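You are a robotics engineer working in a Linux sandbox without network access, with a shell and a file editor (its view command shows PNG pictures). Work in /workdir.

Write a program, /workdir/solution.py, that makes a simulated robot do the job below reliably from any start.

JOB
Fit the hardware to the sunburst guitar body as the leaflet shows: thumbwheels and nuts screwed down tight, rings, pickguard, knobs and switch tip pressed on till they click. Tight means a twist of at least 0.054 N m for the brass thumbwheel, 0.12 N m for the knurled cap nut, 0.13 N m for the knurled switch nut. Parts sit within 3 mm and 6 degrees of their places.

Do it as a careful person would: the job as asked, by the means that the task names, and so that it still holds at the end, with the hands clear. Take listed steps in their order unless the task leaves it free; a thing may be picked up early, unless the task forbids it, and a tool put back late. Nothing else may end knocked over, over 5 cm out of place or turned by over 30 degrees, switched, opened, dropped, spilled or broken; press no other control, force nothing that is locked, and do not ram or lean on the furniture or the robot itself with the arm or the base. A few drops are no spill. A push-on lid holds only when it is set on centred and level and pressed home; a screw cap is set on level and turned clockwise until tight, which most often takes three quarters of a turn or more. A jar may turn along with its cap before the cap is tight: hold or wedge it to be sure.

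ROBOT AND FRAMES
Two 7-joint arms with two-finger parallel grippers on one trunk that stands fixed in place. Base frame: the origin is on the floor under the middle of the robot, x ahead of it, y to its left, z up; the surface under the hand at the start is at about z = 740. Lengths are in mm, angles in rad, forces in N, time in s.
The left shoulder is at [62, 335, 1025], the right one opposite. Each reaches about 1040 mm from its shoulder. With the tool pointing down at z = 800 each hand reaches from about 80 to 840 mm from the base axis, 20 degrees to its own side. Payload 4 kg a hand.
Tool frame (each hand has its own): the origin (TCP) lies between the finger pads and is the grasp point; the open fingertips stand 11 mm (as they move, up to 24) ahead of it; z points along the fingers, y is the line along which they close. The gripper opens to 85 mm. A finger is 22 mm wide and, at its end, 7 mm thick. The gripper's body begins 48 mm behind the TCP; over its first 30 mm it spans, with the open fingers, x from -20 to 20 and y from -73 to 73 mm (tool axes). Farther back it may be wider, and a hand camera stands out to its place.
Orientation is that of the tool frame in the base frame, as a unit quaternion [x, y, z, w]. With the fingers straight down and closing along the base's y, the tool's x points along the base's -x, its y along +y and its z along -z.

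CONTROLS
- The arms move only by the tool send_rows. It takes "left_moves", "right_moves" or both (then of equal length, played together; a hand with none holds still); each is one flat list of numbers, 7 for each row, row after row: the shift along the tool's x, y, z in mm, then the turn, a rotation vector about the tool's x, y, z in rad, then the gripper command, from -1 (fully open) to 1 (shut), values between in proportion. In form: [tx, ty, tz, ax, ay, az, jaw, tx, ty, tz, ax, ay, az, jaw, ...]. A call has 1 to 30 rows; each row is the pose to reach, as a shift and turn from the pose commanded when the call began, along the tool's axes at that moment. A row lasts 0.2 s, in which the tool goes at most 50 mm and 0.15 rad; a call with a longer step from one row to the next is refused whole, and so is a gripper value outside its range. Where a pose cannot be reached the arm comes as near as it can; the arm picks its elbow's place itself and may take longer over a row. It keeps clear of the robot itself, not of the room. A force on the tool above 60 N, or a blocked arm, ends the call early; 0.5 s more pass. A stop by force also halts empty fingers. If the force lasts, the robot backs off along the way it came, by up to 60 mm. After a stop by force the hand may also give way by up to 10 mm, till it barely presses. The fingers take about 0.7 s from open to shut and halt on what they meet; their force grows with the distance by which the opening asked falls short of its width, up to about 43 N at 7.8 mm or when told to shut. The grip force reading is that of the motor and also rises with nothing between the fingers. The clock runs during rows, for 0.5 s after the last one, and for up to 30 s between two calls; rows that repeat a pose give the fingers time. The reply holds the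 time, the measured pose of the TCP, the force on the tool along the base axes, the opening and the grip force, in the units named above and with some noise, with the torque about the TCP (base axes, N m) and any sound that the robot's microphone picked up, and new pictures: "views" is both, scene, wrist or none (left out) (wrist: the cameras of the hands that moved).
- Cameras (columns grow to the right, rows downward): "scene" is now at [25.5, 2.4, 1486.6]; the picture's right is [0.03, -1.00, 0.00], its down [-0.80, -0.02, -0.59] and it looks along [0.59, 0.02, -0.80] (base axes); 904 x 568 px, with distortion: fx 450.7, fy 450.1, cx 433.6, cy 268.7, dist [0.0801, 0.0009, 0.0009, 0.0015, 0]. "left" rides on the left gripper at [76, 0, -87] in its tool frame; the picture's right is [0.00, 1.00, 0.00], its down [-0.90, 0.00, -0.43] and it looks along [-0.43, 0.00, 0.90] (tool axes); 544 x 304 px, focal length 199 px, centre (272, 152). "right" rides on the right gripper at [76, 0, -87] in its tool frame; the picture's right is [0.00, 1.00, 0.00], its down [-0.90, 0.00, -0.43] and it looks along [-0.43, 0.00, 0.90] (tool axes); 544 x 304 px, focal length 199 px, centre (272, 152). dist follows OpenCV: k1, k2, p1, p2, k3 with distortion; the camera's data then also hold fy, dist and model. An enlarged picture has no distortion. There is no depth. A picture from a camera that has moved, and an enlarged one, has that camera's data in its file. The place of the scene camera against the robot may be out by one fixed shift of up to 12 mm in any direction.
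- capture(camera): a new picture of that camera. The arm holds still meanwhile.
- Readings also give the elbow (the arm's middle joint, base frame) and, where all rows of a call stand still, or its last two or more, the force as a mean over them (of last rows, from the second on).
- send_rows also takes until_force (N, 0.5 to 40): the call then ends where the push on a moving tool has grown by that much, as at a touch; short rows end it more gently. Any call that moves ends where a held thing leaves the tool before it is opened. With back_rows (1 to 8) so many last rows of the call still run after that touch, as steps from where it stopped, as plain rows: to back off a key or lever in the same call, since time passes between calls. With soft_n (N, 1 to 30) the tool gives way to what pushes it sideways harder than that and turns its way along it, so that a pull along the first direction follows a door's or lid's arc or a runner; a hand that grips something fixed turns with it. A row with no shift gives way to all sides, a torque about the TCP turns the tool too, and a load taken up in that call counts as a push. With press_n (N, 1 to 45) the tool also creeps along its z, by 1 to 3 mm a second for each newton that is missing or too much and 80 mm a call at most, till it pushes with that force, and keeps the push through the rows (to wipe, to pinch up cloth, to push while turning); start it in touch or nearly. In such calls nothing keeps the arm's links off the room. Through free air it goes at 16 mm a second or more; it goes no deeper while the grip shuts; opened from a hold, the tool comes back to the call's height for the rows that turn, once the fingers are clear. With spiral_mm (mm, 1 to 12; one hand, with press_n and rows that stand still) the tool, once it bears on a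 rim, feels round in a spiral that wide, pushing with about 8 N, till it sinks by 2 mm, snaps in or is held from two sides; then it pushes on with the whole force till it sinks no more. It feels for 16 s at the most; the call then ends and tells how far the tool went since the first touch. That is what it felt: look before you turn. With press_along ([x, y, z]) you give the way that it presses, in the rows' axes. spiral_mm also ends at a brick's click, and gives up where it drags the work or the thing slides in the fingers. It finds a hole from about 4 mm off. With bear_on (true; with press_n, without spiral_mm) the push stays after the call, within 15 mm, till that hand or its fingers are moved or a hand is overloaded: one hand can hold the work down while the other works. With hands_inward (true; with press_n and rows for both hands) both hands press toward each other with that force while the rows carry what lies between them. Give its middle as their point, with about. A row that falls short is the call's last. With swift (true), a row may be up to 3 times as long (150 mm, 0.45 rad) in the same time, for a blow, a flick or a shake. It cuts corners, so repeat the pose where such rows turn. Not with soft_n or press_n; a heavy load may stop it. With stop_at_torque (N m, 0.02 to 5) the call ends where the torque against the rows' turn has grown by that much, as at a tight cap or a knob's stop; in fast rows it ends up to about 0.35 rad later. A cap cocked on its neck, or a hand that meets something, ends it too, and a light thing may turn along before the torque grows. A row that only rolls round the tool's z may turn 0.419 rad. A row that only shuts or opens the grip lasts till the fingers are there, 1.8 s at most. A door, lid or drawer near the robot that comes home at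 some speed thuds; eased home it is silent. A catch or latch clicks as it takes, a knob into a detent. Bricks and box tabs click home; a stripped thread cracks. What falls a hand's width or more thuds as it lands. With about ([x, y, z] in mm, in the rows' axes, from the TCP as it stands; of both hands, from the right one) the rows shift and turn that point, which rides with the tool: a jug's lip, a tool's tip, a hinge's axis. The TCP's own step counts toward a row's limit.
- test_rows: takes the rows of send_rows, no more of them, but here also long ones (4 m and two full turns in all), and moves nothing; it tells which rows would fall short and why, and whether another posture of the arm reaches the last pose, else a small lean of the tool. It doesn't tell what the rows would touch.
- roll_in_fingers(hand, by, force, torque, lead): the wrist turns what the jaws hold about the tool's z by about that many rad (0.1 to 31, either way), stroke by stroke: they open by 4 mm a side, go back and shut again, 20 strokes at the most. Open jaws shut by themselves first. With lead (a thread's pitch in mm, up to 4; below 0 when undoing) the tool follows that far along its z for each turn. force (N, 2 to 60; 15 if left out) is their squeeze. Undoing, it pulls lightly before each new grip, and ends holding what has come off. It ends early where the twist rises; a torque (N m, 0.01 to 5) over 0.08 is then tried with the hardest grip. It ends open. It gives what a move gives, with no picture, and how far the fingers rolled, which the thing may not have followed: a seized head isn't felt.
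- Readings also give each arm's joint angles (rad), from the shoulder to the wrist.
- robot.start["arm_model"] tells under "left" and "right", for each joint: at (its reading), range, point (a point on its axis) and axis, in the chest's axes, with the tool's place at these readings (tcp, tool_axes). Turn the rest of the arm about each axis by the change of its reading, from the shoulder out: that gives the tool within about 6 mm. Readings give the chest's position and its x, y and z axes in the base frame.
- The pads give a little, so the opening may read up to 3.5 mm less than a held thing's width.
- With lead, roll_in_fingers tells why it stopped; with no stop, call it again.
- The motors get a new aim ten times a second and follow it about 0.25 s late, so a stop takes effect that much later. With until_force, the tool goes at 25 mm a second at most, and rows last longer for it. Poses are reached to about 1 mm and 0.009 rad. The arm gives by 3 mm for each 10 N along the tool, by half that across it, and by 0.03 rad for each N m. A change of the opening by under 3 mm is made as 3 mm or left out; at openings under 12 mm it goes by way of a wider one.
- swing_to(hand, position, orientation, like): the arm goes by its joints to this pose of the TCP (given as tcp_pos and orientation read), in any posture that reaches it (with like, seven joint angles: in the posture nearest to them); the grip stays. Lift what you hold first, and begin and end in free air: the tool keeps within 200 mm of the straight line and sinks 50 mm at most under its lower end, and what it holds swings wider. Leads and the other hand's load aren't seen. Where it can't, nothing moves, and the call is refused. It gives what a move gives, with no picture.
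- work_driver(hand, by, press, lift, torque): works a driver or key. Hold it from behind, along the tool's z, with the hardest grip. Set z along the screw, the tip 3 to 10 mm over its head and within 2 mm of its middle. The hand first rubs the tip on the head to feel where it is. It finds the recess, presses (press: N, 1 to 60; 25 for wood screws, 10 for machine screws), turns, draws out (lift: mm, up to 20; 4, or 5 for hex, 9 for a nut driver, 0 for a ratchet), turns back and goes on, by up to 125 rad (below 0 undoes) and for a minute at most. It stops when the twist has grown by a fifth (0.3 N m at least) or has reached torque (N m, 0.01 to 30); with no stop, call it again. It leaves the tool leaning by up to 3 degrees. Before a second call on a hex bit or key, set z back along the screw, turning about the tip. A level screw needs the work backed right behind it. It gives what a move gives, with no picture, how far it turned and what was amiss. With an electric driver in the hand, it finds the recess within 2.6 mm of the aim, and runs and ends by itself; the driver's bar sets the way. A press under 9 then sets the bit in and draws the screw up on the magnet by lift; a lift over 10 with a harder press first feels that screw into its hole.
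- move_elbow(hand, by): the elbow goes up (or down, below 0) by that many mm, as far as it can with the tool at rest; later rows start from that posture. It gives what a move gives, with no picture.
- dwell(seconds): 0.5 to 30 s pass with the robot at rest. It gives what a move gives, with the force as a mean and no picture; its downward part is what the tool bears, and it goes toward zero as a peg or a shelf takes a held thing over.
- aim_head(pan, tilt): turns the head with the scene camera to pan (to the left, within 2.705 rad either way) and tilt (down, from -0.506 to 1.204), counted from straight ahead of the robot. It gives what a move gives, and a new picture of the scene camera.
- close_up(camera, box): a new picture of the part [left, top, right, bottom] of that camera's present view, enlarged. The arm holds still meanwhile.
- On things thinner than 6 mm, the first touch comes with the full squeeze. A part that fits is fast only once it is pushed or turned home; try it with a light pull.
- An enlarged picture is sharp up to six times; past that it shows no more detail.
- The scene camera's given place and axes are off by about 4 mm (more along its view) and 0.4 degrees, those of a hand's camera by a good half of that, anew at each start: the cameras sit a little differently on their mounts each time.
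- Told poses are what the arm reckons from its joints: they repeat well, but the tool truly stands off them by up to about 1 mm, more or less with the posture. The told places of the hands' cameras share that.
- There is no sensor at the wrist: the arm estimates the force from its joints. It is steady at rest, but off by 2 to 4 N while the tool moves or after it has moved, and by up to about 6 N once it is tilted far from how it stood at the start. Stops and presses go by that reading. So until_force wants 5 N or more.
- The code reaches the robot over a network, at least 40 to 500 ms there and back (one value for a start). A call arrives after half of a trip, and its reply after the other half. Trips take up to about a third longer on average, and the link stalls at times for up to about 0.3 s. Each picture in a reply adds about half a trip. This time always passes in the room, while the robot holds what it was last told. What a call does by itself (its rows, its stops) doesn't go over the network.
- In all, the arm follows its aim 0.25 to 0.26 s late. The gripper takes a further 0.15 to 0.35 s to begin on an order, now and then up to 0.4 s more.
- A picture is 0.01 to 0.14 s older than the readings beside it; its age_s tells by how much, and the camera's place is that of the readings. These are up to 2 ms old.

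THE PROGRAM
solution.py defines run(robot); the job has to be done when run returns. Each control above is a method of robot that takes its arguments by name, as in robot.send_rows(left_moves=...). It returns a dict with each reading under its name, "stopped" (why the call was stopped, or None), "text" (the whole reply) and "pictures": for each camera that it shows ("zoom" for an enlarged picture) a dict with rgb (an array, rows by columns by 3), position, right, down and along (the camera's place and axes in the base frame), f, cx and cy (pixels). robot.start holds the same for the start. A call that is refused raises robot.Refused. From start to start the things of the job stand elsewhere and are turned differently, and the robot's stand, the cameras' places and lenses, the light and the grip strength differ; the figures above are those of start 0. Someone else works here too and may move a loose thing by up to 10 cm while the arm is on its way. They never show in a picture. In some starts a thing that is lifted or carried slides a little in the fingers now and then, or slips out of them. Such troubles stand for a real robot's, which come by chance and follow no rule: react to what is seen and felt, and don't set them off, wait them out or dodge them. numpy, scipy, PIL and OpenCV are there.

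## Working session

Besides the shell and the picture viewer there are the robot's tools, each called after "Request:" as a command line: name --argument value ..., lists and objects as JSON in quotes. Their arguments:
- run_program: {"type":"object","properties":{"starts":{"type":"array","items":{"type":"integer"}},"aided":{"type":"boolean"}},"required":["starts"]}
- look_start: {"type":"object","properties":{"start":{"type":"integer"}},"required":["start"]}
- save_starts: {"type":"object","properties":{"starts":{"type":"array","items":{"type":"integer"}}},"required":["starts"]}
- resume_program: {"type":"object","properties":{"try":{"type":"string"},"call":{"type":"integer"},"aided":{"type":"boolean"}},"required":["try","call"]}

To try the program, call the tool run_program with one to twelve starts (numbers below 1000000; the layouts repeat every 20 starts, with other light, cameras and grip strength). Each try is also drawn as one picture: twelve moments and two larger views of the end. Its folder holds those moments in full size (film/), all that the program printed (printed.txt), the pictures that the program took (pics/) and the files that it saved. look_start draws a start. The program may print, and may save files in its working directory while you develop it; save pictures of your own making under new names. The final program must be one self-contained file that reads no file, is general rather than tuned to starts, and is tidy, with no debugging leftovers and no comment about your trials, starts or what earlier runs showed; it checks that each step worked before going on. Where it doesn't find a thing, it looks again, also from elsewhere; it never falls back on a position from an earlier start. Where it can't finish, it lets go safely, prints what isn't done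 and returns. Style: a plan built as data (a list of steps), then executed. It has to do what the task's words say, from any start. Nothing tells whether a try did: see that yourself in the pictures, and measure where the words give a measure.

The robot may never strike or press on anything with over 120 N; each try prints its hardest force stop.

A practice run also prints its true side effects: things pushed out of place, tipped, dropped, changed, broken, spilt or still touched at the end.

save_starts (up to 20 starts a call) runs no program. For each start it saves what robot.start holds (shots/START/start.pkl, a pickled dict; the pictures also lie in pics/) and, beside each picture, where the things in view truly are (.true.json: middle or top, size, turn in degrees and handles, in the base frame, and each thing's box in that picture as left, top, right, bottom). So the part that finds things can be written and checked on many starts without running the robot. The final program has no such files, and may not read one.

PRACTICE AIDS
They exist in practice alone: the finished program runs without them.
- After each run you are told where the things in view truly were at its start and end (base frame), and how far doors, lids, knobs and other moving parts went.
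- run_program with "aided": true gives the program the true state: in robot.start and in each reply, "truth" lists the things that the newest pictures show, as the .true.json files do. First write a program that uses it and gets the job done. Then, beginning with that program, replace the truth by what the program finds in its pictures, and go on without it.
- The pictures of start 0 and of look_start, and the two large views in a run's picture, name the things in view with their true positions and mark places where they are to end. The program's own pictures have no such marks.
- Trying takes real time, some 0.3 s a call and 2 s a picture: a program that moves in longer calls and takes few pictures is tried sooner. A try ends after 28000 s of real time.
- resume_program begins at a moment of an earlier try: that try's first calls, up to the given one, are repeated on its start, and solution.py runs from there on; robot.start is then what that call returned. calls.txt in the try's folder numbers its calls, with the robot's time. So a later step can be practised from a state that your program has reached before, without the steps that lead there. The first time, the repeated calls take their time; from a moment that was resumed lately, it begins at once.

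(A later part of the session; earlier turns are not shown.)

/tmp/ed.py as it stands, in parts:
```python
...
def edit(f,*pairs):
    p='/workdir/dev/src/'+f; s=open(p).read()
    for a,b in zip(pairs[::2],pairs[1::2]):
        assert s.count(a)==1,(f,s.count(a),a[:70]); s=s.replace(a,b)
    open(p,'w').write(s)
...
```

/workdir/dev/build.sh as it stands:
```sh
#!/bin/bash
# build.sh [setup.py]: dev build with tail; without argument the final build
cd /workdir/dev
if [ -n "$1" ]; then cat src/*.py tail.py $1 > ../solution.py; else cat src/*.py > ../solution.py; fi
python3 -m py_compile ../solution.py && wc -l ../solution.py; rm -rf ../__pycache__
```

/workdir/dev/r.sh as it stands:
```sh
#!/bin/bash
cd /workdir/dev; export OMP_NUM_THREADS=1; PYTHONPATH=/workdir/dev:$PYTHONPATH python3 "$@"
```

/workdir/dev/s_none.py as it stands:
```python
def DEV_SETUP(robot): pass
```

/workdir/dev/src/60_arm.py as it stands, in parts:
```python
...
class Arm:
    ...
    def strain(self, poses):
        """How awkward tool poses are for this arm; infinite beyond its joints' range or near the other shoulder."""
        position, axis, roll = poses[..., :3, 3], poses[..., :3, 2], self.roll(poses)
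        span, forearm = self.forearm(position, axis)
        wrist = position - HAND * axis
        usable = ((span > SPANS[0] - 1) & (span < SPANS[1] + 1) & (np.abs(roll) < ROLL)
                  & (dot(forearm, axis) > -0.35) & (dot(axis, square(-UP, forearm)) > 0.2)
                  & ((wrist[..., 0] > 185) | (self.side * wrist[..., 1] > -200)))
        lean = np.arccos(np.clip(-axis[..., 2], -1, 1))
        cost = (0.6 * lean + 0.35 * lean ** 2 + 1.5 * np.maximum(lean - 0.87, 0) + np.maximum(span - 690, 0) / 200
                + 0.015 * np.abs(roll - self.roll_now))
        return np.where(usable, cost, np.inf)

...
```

```bash
cd /workdir/dev; python3 - <<'E'
from ed import *
edit('60_arm.py','1.5 * np.maximum(lean - 0.87, 0)','5 * np.maximum(lean - 0.92, 0)')
E
(./r.sh t_tip.py 11,1 &  ./r.sh t_tumble.py 0; wait); python3 mk_drop.py "11:16n 3:16u,4u 5:16u,11u 15:16u,12u 18:16u,5u" 7 && ./build.sh s_drop.py
```

```text
11 [ 142 -268    8] head -28  | r c3.1 pick 21 rel 65 tilt 0 direct 6s
0 thumbwheel 90 l c2.6 w18 pick lean 55, release lean 35 tilt 0 direct 7s 252
11 [ 125. -306.    8.] head -67  | r c2.0 pick 51 rel 35 tilt 0 direct 4s
0 tailpiece 90 l c2.4 w12 pick lean 0, release lean 40 tilt 50 [-104. -284.    8.] 12s 360
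1 [ 142 -268    8] head 146  | r c0.4 pick 4 rel 0 tilt 90 [-112.  240.    9.] 6s | r c2.1 pick 45 rel 45 tilt 0 direct 6s
1 [ -89. -266.    8.] head -97  | r c2.0 pick 41 rel 45 tilt 0 direct 5s
0 bridge 90 l c2.8 w13 pick lean 0, release lean 48 tilt 42 [-106. -278.    8.] 13s 370
0 bridge 180 r c6.7 w13 pick lean 50, release lean 48 tilt 82 [-106. -278.    8.] 10s 370
0 cap nut 90 r c1.8 w16 pick lean 45, release lean 45 tilt 0 direct 4s 370
0 cap nut 180 r c2.4 w16 pick lean 50, release lean 40 tilt 90 [-112. -243.   16.] 7s 370
0 pickup 90 l c2.3 w24 pick lean 0, release lean 48 tilt 42 [ -94. -267.    8.] 5s 370
0 pickup 180 r c6.6 w38 pick lean 50, release lean 48 tilt 82 [ -94. -267.    8.] 3s 370
0 pickguard 180 r c12.1 w45 pick lean 0, release lean 90 tilt 90 [ -90. -306.    8.] 17s 370
0 black knob 90 l c1.8 w25 pick lean 45, release lean 45 tilt 0 direct 5s 370
0 black knob 180 r c1.8 w25 pick lean 50, release lean 40 tilt 90 [-107. -181.   15.] 6s 370
0 gold knob 90 l c2.0 w25 pick lean 35, release lean 55 tilt 0 direct 5s 370
0 gold knob 180 r c1.8 w25 pick lean 50, release lean 40 tilt 90 [-107. -181.   15.] 7s 370
0 switch nut 90 r c2.5 w18 pick lean 45, release lean 45 tilt 0 direct 6s 370
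0 switch tip 90 l c0.3 w12 pick lean 0, release lean 0 tilt 90 [-112. -163.    9.] 8s 370
1774 ../solution.py
```

```bash
cd /workdir/dev; sed -i 's/5 \* np.maximum(lean - 0.92, 0)/6.5 * np.maximum(lean - 0.92, 0)/' src/60_arm.py; awk 'length>120' src/*.py; ./r.sh t_tip.py 11; ./build.sh s_drop.py
```

```text
11 [ 142 -268    8] head -28  | r c3.5 pick 21 rel 65 tilt 0 direct 6s
11 [ 125. -306.    8.] head -67  | r c2.0 pick 51 rel 35 tilt 0 direct 4s
1774 ../solution.py
```

Request:
run_program --starts '[11,3,5,15,18]'

```text
start 11: the program ran to its end; ended at 218 s after 94 calls; force stops 0; side effects: none; picture: runs/030_start11/film.png
truly, at the start (base frame, mm): chrome pickup middle [299.0, 487.0, 757.0], turned 64.0 degrees; chrome pickup middle [370.0, 373.0, 760.0], turned 5.0 degrees; saddle bridge middle [466.0, -448.0, 747.0], turned 104.0 degrees; tailpiece bar middle [587.0, -362.0, 754.0], turned -1.0 degrees; switch washer middle [460.0, -275.0, 756.0], turned -90.0 degrees; pickup ring middle [460.0, 503.0, 749.0], turned 5.0 degrees; pickup ring middle [459.0, 304.0, 752.0], turned -107.0 degrees; black pickguard middle [576.0, 372.0, 757.0], turned -90.0 degrees; brass thumbwheel middle [400.0, -320.0, 757.0], turned -90.0 degrees; knurled cap nut middle [346.0, -482.0, 746.0], turned -77.0 degrees; brass thumbwheel middle [400.0, -265.0, 757.0], turned -90.0 degrees; knurled cap nut middle [684.0, -329.0, 746.0], turned 45.0 degrees; gold volume knob middle [301.0, -274.0, 756.0], turned 75.0 degrees; gold volume knob middle [266.0, -97.0, 748.0], turned -121.0 degrees; black tone knob middle [388.0, -465.0, 748.0], turned -15.0 degrees; knurled switch nut middle [460.0, -330.0, 758.0], turned -90.0 degrees
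truly, at the end (base frame, mm): chrome pickup middle [299.0, 487.0, 757.0], turned 64.0 degrees; chrome pickup middle [370.0, 373.0, 760.0], turned 5.0 degrees; saddle bridge middle [466.0, -448.0, 747.0], turned 104.0 degrees; tailpiece bar middle [587.0, -362.0, 754.0], turned -1.0 degrees; switch washer middle [460.0, -275.0, 756.0], turned -90.0 degrees; pickup ring middle [460.0, 503.0, 749.0], turned 5.0 degrees; pickup ring middle [459.0, 304.0, 752.0], turned -107.0 degrees; black pickguard middle [576.0, 372.0, 757.0], turned -90.0 degrees; brass thumbwheel middle [400.0, -320.0, 757.0], turned -90.0 degrees; knurled cap nut middle [346.0, -482.0, 746.0], turned -77.0 degrees; brass thumbwheel middle [400.0, -265.0, 757.0], turned -90.0 degrees; knurled cap nut middle [684.0, -329.0, 746.0], turned 45.0 degrees; gold volume knob middle [301.0, -274.0, 756.0], turned 75.0 degrees; gold volume knob middle [266.0, -97.0, 748.0], turned -121.0 degrees; black tone knob middle [388.0, -465.0, 748.0], turned -15.0 degrees; knurled switch nut middle [460.0, -330.0, 758.0], turned -90.0 degrees
Stopped: dev limit. Not fitted: thumbwheel, thumbwheel, tailpiece, bridge, cap nut, cap nut, pickup, pickup, pickup ring, pickup ring, pickguard, black knob, gold knob, gold knob, switch washer, switch nut.

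start 3: the program ran to its end; ended at 401 s after 170 calls; force stops 0; side effects: none; picture: runs/030_start3/film.png
truly, at the start (base frame, mm): chrome pickup middle [399.0, 412.0, 760.0], turned 77.0 degrees; chrome pickup middle [544.0, 500.0, 752.0], turned 84.0 degrees; saddle bridge middle [337.0, -496.0, 747.0], turned 78.0 degrees; tailpiece bar middle [560.0, -432.0, 751.0], turned 36.0 degrees; switch washer middle [460.0, -275.0, 756.0], turned -90.0 degrees; pickup ring middle [711.0, 323.0, 744.0], turned -91.0 degrees; pickup ring middle [677.0, 450.0, 744.0], turned 162.0 degrees; black pickguard middle [576.0, 372.0, 757.0], turned -90.0 degrees; brass thumbwheel middle [400.0, -320.0, 757.0], turned -90.0 degrees; knurled cap nut middle [456.0, -458.0, 746.0], turned 135.0 degrees; brass thumbwheel middle [400.0, -265.0, 757.0], turned -90.0 degrees; knurled cap nut middle [297.0, -440.0, 746.0], turned -117.0 degrees; gold volume knob middle [311.0, -394.0, 756.0], turned 110.0 degrees; gold volume knob middle [396.0, -374.0, 756.0], turned -85.0 degrees; black tone knob middle [653.0, -279.0, 748.0], turned 97.0 degrees; knurled switch nut middle [460.0, -330.0, 758.0], turned -90.0 degrees
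truly, at the end (base frame, mm): chrome pickup middle [399.0, 412.0, 760.0], turned 77.0 degrees; chrome pickup middle [544.0, 500.0, 752.0], turned 84.0 degrees; saddle bridge middle [337.0, -496.0, 747.0], turned 78.0 degrees; tailpiece bar middle [560.0, -432.0, 751.0], turned 36.0 degrees; switch washer middle [460.0, -275.0, 756.0], turned -90.0 degrees; pickup ring middle [711.0, 323.0, 744.0], turned -91.0 degrees; pickup ring middle [677.0, 450.0, 744.0], turned 162.0 degrees; black pickguard middle [576.0, 372.0, 757.0], turned -90.0 degrees; brass thumbwheel middle [400.0, -320.0, 757.0], turned -90.0 degrees; knurled cap nut middle [411.0, 150.0, 811.0], turned -159.0 degrees; brass thumbwheel middle [400.0, -265.0, 757.0], turned -90.0 degrees; knurled cap nut middle [379.0, -14.0, 794.0], turned 154.0 degrees; gold volume knob middle [311.0, -394.0, 756.0], turned 110.0 degrees; gold volume knob middle [396.0, -374.0, 756.0], turned -85.0 degrees; black tone knob middle [653.0, -279.0, 748.0], turned 97.0 degrees; knurled switch nut middle [460.0, -330.0, 758.0], turned -90.0 degrees
switch tip: DEV upset drop near [  42. -153.  108.]
cap nut: DEV upset drop near [-77. -18.  98.]
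Stopped: dev limit. Not fitted: thumbwheel, thumbwheel, tailpiece, bridge, cap nut, pickup, pickup, pickup ring, pickup ring, pickguard, black knob, gold knob, gold knob, switch washer, switch nut.

start 5: the program ran to its end; ended at 599 s after 235 calls; force stops 0; side effects: none; picture: runs/030_start5/film.png
truly, at the start (base frame, mm): chrome pickup middle [545.0, 255.0, 760.0], turned 143.0 degrees; chrome pickup middle [547.0, 346.0, 757.0], turned -133.0 degrees; saddle bridge middle [653.0, -627.0, 747.0], turned -84.0 degrees; tailpiece bar middle [724.0, -396.0, 753.0], turned -127.0 degrees; switch washer middle [560.0, -425.0, 756.0], turned -90.0 degrees; pickup ring middle [818.0, 178.0, 744.0], turned 101.0 degrees; pickup ring middle [437.0, 171.0, 752.0], turned -107.0 degrees; black pickguard middle [676.0, 222.0, 757.0], turned -90.0 degrees; brass thumbwheel middle [500.0, -470.0, 757.0], turned -90.0 degrees; knurled cap nut middle [536.0, -636.0, 746.0], turned 31.0 degrees; brass thumbwheel middle [500.0, -415.0, 757.0], turned -90.0 degrees; knurled cap nut middle [771.0, -593.0, 746.0], turned 98.0 degrees; gold volume knob middle [828.0, -472.0, 748.0], turned -171.0 degrees; gold volume knob middle [387.0, -506.0, 751.0], turned 141.0 degrees; black tone knob middle [826.0, -375.0, 748.0], turned -90.0 degrees; knurled switch nut middle [560.0, -480.0, 758.0], turned -90.0 degrees
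truly, at the end (base frame, mm): chrome pickup middle [545.0, 255.0, 760.0], turned 143.0 degrees; chrome pickup middle [547.0, 346.0, 757.0], turned -133.0 degrees; saddle bridge middle [653.0, -627.0, 747.0], turned -84.0 degrees; tailpiece bar middle [724.0, -396.0, 753.0], turned -127.0 degrees; switch washer middle [560.0, -425.0, 756.0], turned -90.0 degrees; pickup ring middle [818.0, 178.0, 744.0], turned 101.0 degrees; pickup ring middle [437.0, 171.0, 752.0], turned -107.0 degrees; black pickguard middle [676.0, 222.0, 757.0], turned -90.0 degrees; brass thumbwheel middle [500.0, -470.0, 757.0], turned -90.0 degrees; knurled cap nut middle [536.0, -636.0, 746.0], turned 31.0 degrees; brass thumbwheel middle [500.0, -415.0, 757.0], turned -90.0 degrees; knurled cap nut middle [771.0, -593.0, 746.0], turned 98.0 degrees; gold volume knob middle [828.0, -472.0, 748.0], turned -171.0 degrees; gold volume knob middle [387.0, -506.0, 751.0], turned 142.0 degrees; black tone knob middle [452.0, 27.0, 796.0], turned -5.0 degrees; knurled switch nut middle [560.0, -480.0, 758.0], turned -90.0 degrees
switch tip: DEV upset drop near [-116. -248.   81.]
black knob: DEV upset drop near [ 23.   9. 106.]
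black knob: the black knob has turned in the fingers
Stopped: dev limit. Not fitted: thumbwheel, thumbwheel, tailpiece, bridge, cap nut, cap nut, pickup, pickup, pickup ring, pickup ring, pickguard, gold knob, gold knob, switch washer, switch nut.

start 15: the program ran to its end; ended at 366 s after 169 calls; force stops 0; side effects: none; picture: runs/030_start15/film.png
truly, at the start (base frame, mm): chrome pickup middle [631.0, 213.0, 760.0], turned 180.0 degrees; chrome pickup middle [601.0, 352.0, 756.0], turned -164.0 degrees; saddle bridge middle [832.0, -403.0, 747.0], turned -5.0 degrees; tailpiece bar middle [655.0, -605.0, 746.0], turned -131.0 degrees; switch washer middle [660.0, -425.0, 756.0], turned -90.0 degrees; pickup ring middle [694.0, 365.0, 744.0], turned -103.0 degrees; pickup ring middle [861.0, 166.0, 748.0], turned 37.0 degrees; black pickguard middle [776.0, 222.0, 757.0], turned -90.0 degrees; brass thumbwheel middle [600.0, -470.0, 757.0], turned -90.0 degrees; knurled cap nut middle [758.0, -531.0, 754.0], turned 18.0 degrees; brass thumbwheel middle [600.0, -415.0, 757.0], turned -90.0 degrees; knurled cap nut middle [492.0, -643.0, 746.0], turned -35.0 degrees; gold volume knob middle [564.0, -610.0, 748.0], turned -68.0 degrees; gold volume knob middle [550.0, -566.0, 753.0], turned -179.0 degrees; black tone knob middle [480.0, -407.0, 748.0], turned 79.0 degrees; knurled switch nut middle [660.0, -480.0, 758.0], turned -90.0 degrees
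truly, at the end (base frame, mm): chrome pickup middle [631.0, 213.0, 760.0], turned 180.0 degrees; chrome pickup middle [601.0, 352.0, 756.0], turned -164.0 degrees; saddle bridge middle [832.0, -403.0, 747.0], turned -5.0 degrees; tailpiece bar middle [655.0, -605.0, 746.0], turned -131.0 degrees; switch washer middle [660.0, -425.0, 756.0], turned -90.0 degrees; pickup ring middle [694.0, 365.0, 744.0], turned -103.0 degrees; pickup ring middle [861.0, 166.0, 748.0], turned 37.0 degrees; black pickguard middle [776.0, 222.0, 757.0], turned -90.0 degrees; brass thumbwheel middle [600.0, -470.0, 757.0], turned -90.0 degrees; knurled cap nut middle [758.0, -531.0, 754.0], turned 18.0 degrees; brass thumbwheel middle [600.0, -415.0, 757.0], turned -90.0 degrees; knurled cap nut middle [492.0, -643.0, 746.0], turned -35.0 degrees; gold volume knob middle [539.0, -31.0, 796.0], turned -8.0 degrees; gold volume knob middle [570.0, -26.0, 797.0], turned -59.0 degrees; black tone knob middle [480.0, -407.0, 748.0], turned 79.0 degrees; knurled switch nut middle [660.0, -480.0, 758.0], turned -90.0 degrees
switch tip: DEV upset drop near [  99. -108.  107.]
gold knob: DEV upset drop near [-133.  109.  115.]
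Stopped: dev limit. Not fitted: thumbwheel, thumbwheel, tailpiece, bridge, cap nut, cap nut, pickup, pickup, pickup ring, pickup ring, pickguard, black knob, gold knob, switch washer, switch nut.

start 18: the program ran to its end; ended at 449 s after 190 calls; force stops 0; side effects: none; picture: runs/030_start18/film.png
truly, at the start (base frame, mm): chrome pickup middle [470.0, 506.0, 752.0], turned -85.0 degrees; chrome pickup middle [491.0, 301.0, 760.0], turned -73.0 degrees; saddle bridge middle [485.0, -476.0, 747.0], turned 31.0 degrees; tailpiece bar middle [735.0, -390.0, 752.0], turned 68.0 degrees; switch washer middle [560.0, -275.0, 756.0], turned -90.0 degrees; pickup ring middle [784.0, 319.0, 744.0], turned 146.0 degrees; pickup ring middle [588.0, 348.0, 752.0], turned 90.0 degrees; black pickguard middle [676.0, 372.0, 757.0], turned -90.0 degrees; brass thumbwheel middle [500.0, -320.0, 757.0], turned -90.0 degrees; knurled cap nut middle [605.0, -368.0, 754.0], turned 177.0 degrees; brass thumbwheel middle [500.0, -265.0, 757.0], turned -90.0 degrees; knurled cap nut middle [818.0, -241.0, 746.0], turned 111.0 degrees; gold volume knob middle [600.0, -451.0, 748.0], turned -21.0 degrees; gold volume knob middle [369.0, -333.0, 748.0], turned 139.0 degrees; black tone knob middle [425.0, -452.0, 748.0], turned -110.0 degrees; knurled switch nut middle [560.0, -330.0, 758.0], turned -90.0 degrees
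truly, at the end (base frame, mm): chrome pickup middle [470.0, 506.0, 752.0], turned -85.0 degrees; chrome pickup middle [491.0, 301.0, 760.0], turned -73.0 degrees; saddle bridge middle [485.0, -476.0, 747.0], turned 31.0 degrees; tailpiece bar middle [735.0, -390.0, 752.0], turned 68.0 degrees; switch washer middle [560.0, -275.0, 756.0], turned -90.0 degrees; pickup ring middle [784.0, 319.0, 744.0], turned 146.0 degrees; pickup ring middle [588.0, 348.0, 752.0], turned 90.0 degrees; black pickguard middle [676.0, 372.0, 757.0], turned -90.0 degrees; brass thumbwheel middle [500.0, -320.0, 757.0], turned -90.0 degrees; knurled cap nut middle [621.0, 33.0, 793.0], turned 83.0 degrees; brass thumbwheel middle [500.0, -265.0, 757.0], turned -90.0 degrees; knurled cap nut middle [593.0, 151.0, 811.0], turned 145.0 degrees; gold volume knob middle [600.0, -451.0, 748.0], turned -21.0 degrees; gold volume knob middle [369.0, -333.0, 748.0], turned 139.0 degrees; black tone knob middle [425.0, -452.0, 748.0], turned -110.0 degrees; knurled switch nut middle [560.0, -330.0, 758.0], turned -90.0 degrees
switch tip: DEV upset drop near [ 181. -258.   66.]
cap nut: DEV upset drop near [ 60.  77. 102.]
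Stopped: dev limit. Not fitted: thumbwheel, thumbwheel, tailpiece, bridge, cap nut, pickup, pickup, pickup ring, pickup ring, pickguard, black knob, gold knob, gold knob, switch washer, switch nut.
```

```bash
cd /workdir/dev; for s in 11 3 5 15 18; do echo "== $s"; grep "locate\|plan\|TROUBLE\|RESULT\|press\|inspect" ../runs/030_start$s/log.txt | cut -c1-185 | grep -v "sup 0.[012]"; done
```

```text
== 11
[35 75s]    locate switch tip [ 595.6 -268.2  752.8] t84 off [ 3. -1. -3.] sup 0.54 2s
[39 84s]    locate switch tip [ 595.5 -268.   752.7] t85 off [ 2. -0. -3.] sup 0.55 7s
[39 84s]    plan RELAY [-104.  -233.7   17. ] t90 right cost 0.40 w 12/4 tips [ 0.  -3.6 15.2] pitch 90 pick tilt 5 11s
[59 136s]    locate switch tip [ 349.  -233.2  751.7] t77 off [ 1.  0. -0.] sup 0.52 3s
[63 144s]    locate switch tip [ 349.4 -233.1  752.6] t86 off [ 0.  0. -1.] sup 0.49 8s
[63 144s]    plan direct left cost 2.28 w 12/4 tips [0.  2.  2.4] pitch 55 pick tilt 31 4s
[84 202s]     l press9 [ 519.9 -125.   816.7] F [-0.5, -2.9, -2.2] w 11.00 el 1188 ['the left : [-1.0, 0.6, -7.0]', 'heard: snap', 'stop 8 : it sank and bears again, or is held from two
[91 212s]    inspect shift [0.09 0.13 0.52] turn [ 0.8  0.3 -0. ] sup 0.61
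[91 212s] RESULT ok switch tip n 154
[91 212s] !! TROUBLE dev limit
== 3
[33 73s]    locate switch tip [ 347.1 -404.1  752.4] t79 off [ 1. -1. -2.] sup 0.51 3s
[37 82s]    locate switch tip [ 347.  -404.6  752.8] t85 off [ 0. -1. -3.] sup 0.50 6s
[37 82s]    plan direct right cost 2.29 w 12/2 tips [-0.  -3.3  2.8] pitch 45 pick tilt 40 23s
[48 135s] !! TROUBLE DEV upset drop near [  42. -153.  108.]
[74 187s]    locate switch tip [ 485.8 -120.5  790.3] t88 off [ 5. -3. -3.] sup 0.48 8s
[78 200s]    locate switch tip [ 485.5 -120.5  789.9] t85 off [ 2. -1. -3.] sup 0.45 16s
[78 200s]    plan direct right cost 1.95 w 12/4 tips [-0.  -5.4  4.8] pitch 35 pick tilt 50 6s
[98 266s]     r press9 [ 538.  -134.   824.2] F [-0.2, -1.2, -2.8] w 11.20 el 1281 ['the right : [-1.1, -0.2, -6.3]', 'heard: snap', 'stop 8 : it sank and bears again, or is held from t
[105 276s]    inspect shift [-0.88 -0.14  0.26] turn [-1. -0.  0.] sup 0.65
[105 276s] RESULT ok switch tip u 220
[112 285s]    locate cap nut [ 297.6 -439.7  740.4] t0 off [ 1. -1.  0.] sup 0.64 2s
[112 285s]    plan direct right cost 0.30 w 16/4 tips [0.  2.8 2.8] pitch 6 pick tilt 6 1s
[123 312s] !! TROUBLE DEV upset drop near [-77. -18.  98.]
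[141 347s]    locate cap nut [ 455.8 -457.5  739.7] t0 off [-0. -1. -0.] sup 0.66 2s
[141 347s]    plan direct right cost 0.12 w 16/4 tips [ 0.  -0.   2.5] pitch 0 pick tilt 0 0s
[160 385s]     r press9 [410.3 150.6 831.8] F [-1.5, -1.2, -1.5] w 15.20 el 1295 ['the right : [-0.9, -1.0, -0.4]', 'stop 8 : it sank and bears again, or is held from two sides;']
[167 394s]    inspect shift [-1.57 -0.85  5.48] turn [-0.1  0.2 -0. ] sup 0.78
[167 394s] RESULT ok cap nut u 117
[167 394s] !! TROUBLE dev limit
== 5
[33 84s]    locate switch tip [ 384.6 -432.3  740.1] t0 off [ 1. -1.  0.] sup 0.63 2s
[33 84s]    plan direct right cost 0.29 w 12/4 tips [ 0.  -2.5  8.1] pitch 0 pick tilt 0 1s
[43 111s] !! TROUBLE DEV upset drop near [-116. -248.   81.]
[69 168s]    locate switch tip [ 444.1 -404.   752.7] t82 off [ 2. -2. -3.] sup 0.56 2s
[73 177s]    locate switch tip [ 443.8 -404.1  751.8] t84 off [ 1. -1. -4.] sup 0.51 4s
[73 177s]    plan direct right cost 1.97 w 12/4 tips [-0.  -3.3  2.8] pitch 45 pick tilt 39 10s
[92 239s]     r press9 [ 630.7 -247.2  822.3] F [-1.1, 1.1, -1.3] w 11.20 el 1234 ['the right : [-2.8, -1.2, -7.4]', 'heard: snap', 'stop 8 : it sank and bears again, or is held from tw
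[99 251s]    inspect shift [-1.56 -0.85  2.4 ] turn [-0.1 -0.8 -0. ] sup 0.57
[99 251s] RESULT ok switch tip u 186
[106 263s]    locate black knob [ 825.5 -375.5  739.7] t0 off [ 2.  2. -0.] sup 0.64 2s
[106 263s]    plan direct right cost 1.24 w 25/4 tips [-0.  -5.2  7. ] pitch 25 pick tilt 25 3s
[117 295s] !! TROUBLE DEV upset drop near [ 23.   9. 106.]
[140 346s]    locate black knob [ 584.  -108.7  780.8] t39 off [ 0. -4.  5.] sup 0.62 6s
[140 346s]    plan direct left cost 1.17 w 25/4 tips [0.  2.4 5.4] pitch 35 pick tilt 4 5s
[160 411s]     l press9 [466.4  60.2 811. ] F [0.9, 1.1, 2.3] w 23.10 el 1240 ['the left : [5.9, 4.9, -7.8]', 'stop 8 : it sank and bears again, or is held from two sides;']
[167 420s] !! TROUBLE the black knob has turned in the fingers
[203 508s]    locate black knob [ 586.  -110.8  782.2] t46 off [ 1. -2. -0.] sup 0.61 8s
[207 524s]    locate black knob [ 585.9 -110.7  782.4] t46 off [ 1. -1. -0.] sup 0.60 15s
[207 524s]    plan direct right cost 1.19 w 25/4 tips [ 0.  -0.1  6.3] pitch 45 pick tilt 2 6s
[232 592s]    inspect shift [-0.07  0.66  0.07] turn [-0.  -0.1 -0. ] sup 0.63
[232 592s] RESULT ok black knob u 340
[232 592s] !! TROUBLE dev limit
== 15
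[33 76s]    locate switch tip [ 475.  -486.3  740.4] t0 off [ 1. -1.  0.] sup 0.72 2s
[33 76s]    plan direct right cost 0.23 w 12/4 tips [ 0.  -0.   3.6] pitch 0 pick tilt 0 1s
[44 103s] !! TROUBLE DEV upset drop near [  99. -108.  107.]
[67 146s]    locate switch tip [ 749.5 -288.8  790. ] t86 off [ 6. -3. -3.] sup 0.57 8s
[71 159s]    locate switch tip [ 749.6 -289.1  790. ] t85 off [ 3. -1. -3.] sup 0.46 20s
[71 159s]    plan direct right cost 2.19 w 12/4 tips [-0.  -3.3  2.8] pitch 45 pick tilt 40 6s
[90 224s]     r press9 [ 734.2 -244.8  822.6] F [1.0, -1.1, -2.8] w 11.20 el 1160 ['the right : [0.3, -0.1, -5.2]', 'heard: snap', 'stop 8 : it sank and bears again, or is held from two
[97 234s]    inspect shift [1.23 0.37 0.71] turn [-0.5  0.6 -0. ] sup 0.73
[97 234s] RESULT ok switch tip u 173
[104 243s]    locate gold knob [ 550.  -562.2  746.5] t31 off [-4.  1.  6.] sup 0.69 2s
[104 243s]    plan direct right cost 0.49 w 25/4 tips [0.  0.4 2.5] pitch 6 pick tilt 25 1s
[114 267s] !! TROUBLE DEV upset drop near [-133.  109.  115.]
[127 291s]    locate gold knob [ 564.4 -609.8  739.8] t0 off [ 0. -2. -0.] sup 0.71 3s
[127 291s]    plan direct right cost 0.05 w 25/4 tips [ 0.  -0.   2.5] pitch 0 pick tilt 0 0s
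[146 329s]     r press9 [540.  -32.8 824.2] F [-0.2, 0.0, 1.8] w 23.20 el 1290 ['the right : [0.6, -4.8, -6.1]', 'stop 8 : it sank and bears again, or is held from two sides;']
[159 351s]     r press9 [538.2 -30.7 814.8] F [1.8, -2.4, 0.8] w 23.20 el 1288 ['the right : [-2.1, -1.5, 0.2]', 'stop 8 : it sank and bears again, or is held from two sides;']
[166 360s]    inspect shift [-1.19 -1.23  0.7 ] turn [-0.   0.2 -0. ] sup 0.68
[166 360s] RESULT ok gold knob u 126
[166 360s] !! TROUBLE dev limit
== 18
[33 81s]    locate switch tip [ 769.2 -284.3  740.2] t0 off [ 1. -0.  0.] sup 0.66 2s
[33 81s]    plan direct right cost 0.35 w 12/4 tips [ 0.  -0.   3.6] pitch 0 pick tilt 0 1s
[43 107s] !! TROUBLE DEV upset drop near [ 181. -258.   66.]
[68 161s]    locate switch tip [ 841.3 -330.9  745.7] t88 off [ 3. -1. -2.] sup 0.58 3s
[72 170s]    locate switch tip [ 841.2 -331.1  744.9] t87 off [ 2. -1. -3.] sup 0.54 4s
[72 170s]    plan RELAY [-111.5 -163.2   12. ] t90 right cost 1.27 w 12/4 tips [-0.   0.2 15.4] pitch 110 pick tilt 23 9s
[92 226s]    locate switch tip [ 441.3 -162.9  745.9] t78 off [-0.  0. -1.] sup 0.55 2s
[96 234s]    locate switch tip [ 442.  -162.6  747.9] t85 off [ 0.  1. -0.] sup 0.42 3s
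[96 234s]    plan direct left cost 1.95 w 12/4 tips [0.  5.4 4.8] pitch 35 pick tilt 50 5s
[118 295s]     l press9 [ 621.7 -124.2  826.8] F [1.1, 1.1, 0.9] w 11.30 el 1166 ['the left : [0.2, 0.5, -6.4]', 'heard: snap', 'stop 8 : it sank and bears again, or is held from two si
[127 314s]    inspect shift [ 0.7  -0.15  1.94] turn [-0.3  0.5  0. ] sup 0.59
[127 314s] RESULT ok switch tip u 251
[134 324s]    locate cap nut [ 605.5 -367.4  748.1] t0 off [ 1. -1.  0.] sup 0.69 2s
[134 324s]    plan direct right cost 0.38 w 16/4 tips [0.  0.2 3.3] pitch 6 pick tilt 6 1s
[144 348s] !! TROUBLE DEV upset drop near [ 60.  77. 102.]
[159 378s]    locate cap nut [ 818.7 -240.3  740.1] t0 off [ 2. -1.  0.] sup 0.66 3s
[159 378s]    plan direct right cost 1.08 w 16/4 tips [-0.  -5.4  4.9] pitch 18 pick tilt 18 3s
[178 424s]     r press9 [592.5 150.  832. ] F [-1.2, -0.8, 2.5] w 16.10 el 1238 ['the right : [-1.3, -0.5, -0.8]', 'stop 8 : it sank and bears again, or is held from two sides;']
[187 442s]    inspect shift [-1.5  -0.61  5.9 ] turn [ 0.2  0.1 -0. ] sup 0.84
[187 442s] RESULT ok cap nut u 128
[187 442s] !! TROUBLE dev limit
```

```bash
cd /workdir/dev; rm -rf src_031; cp -r src src_031; ./build.sh s_none.py
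```

```text
1737 ../solution.py
```

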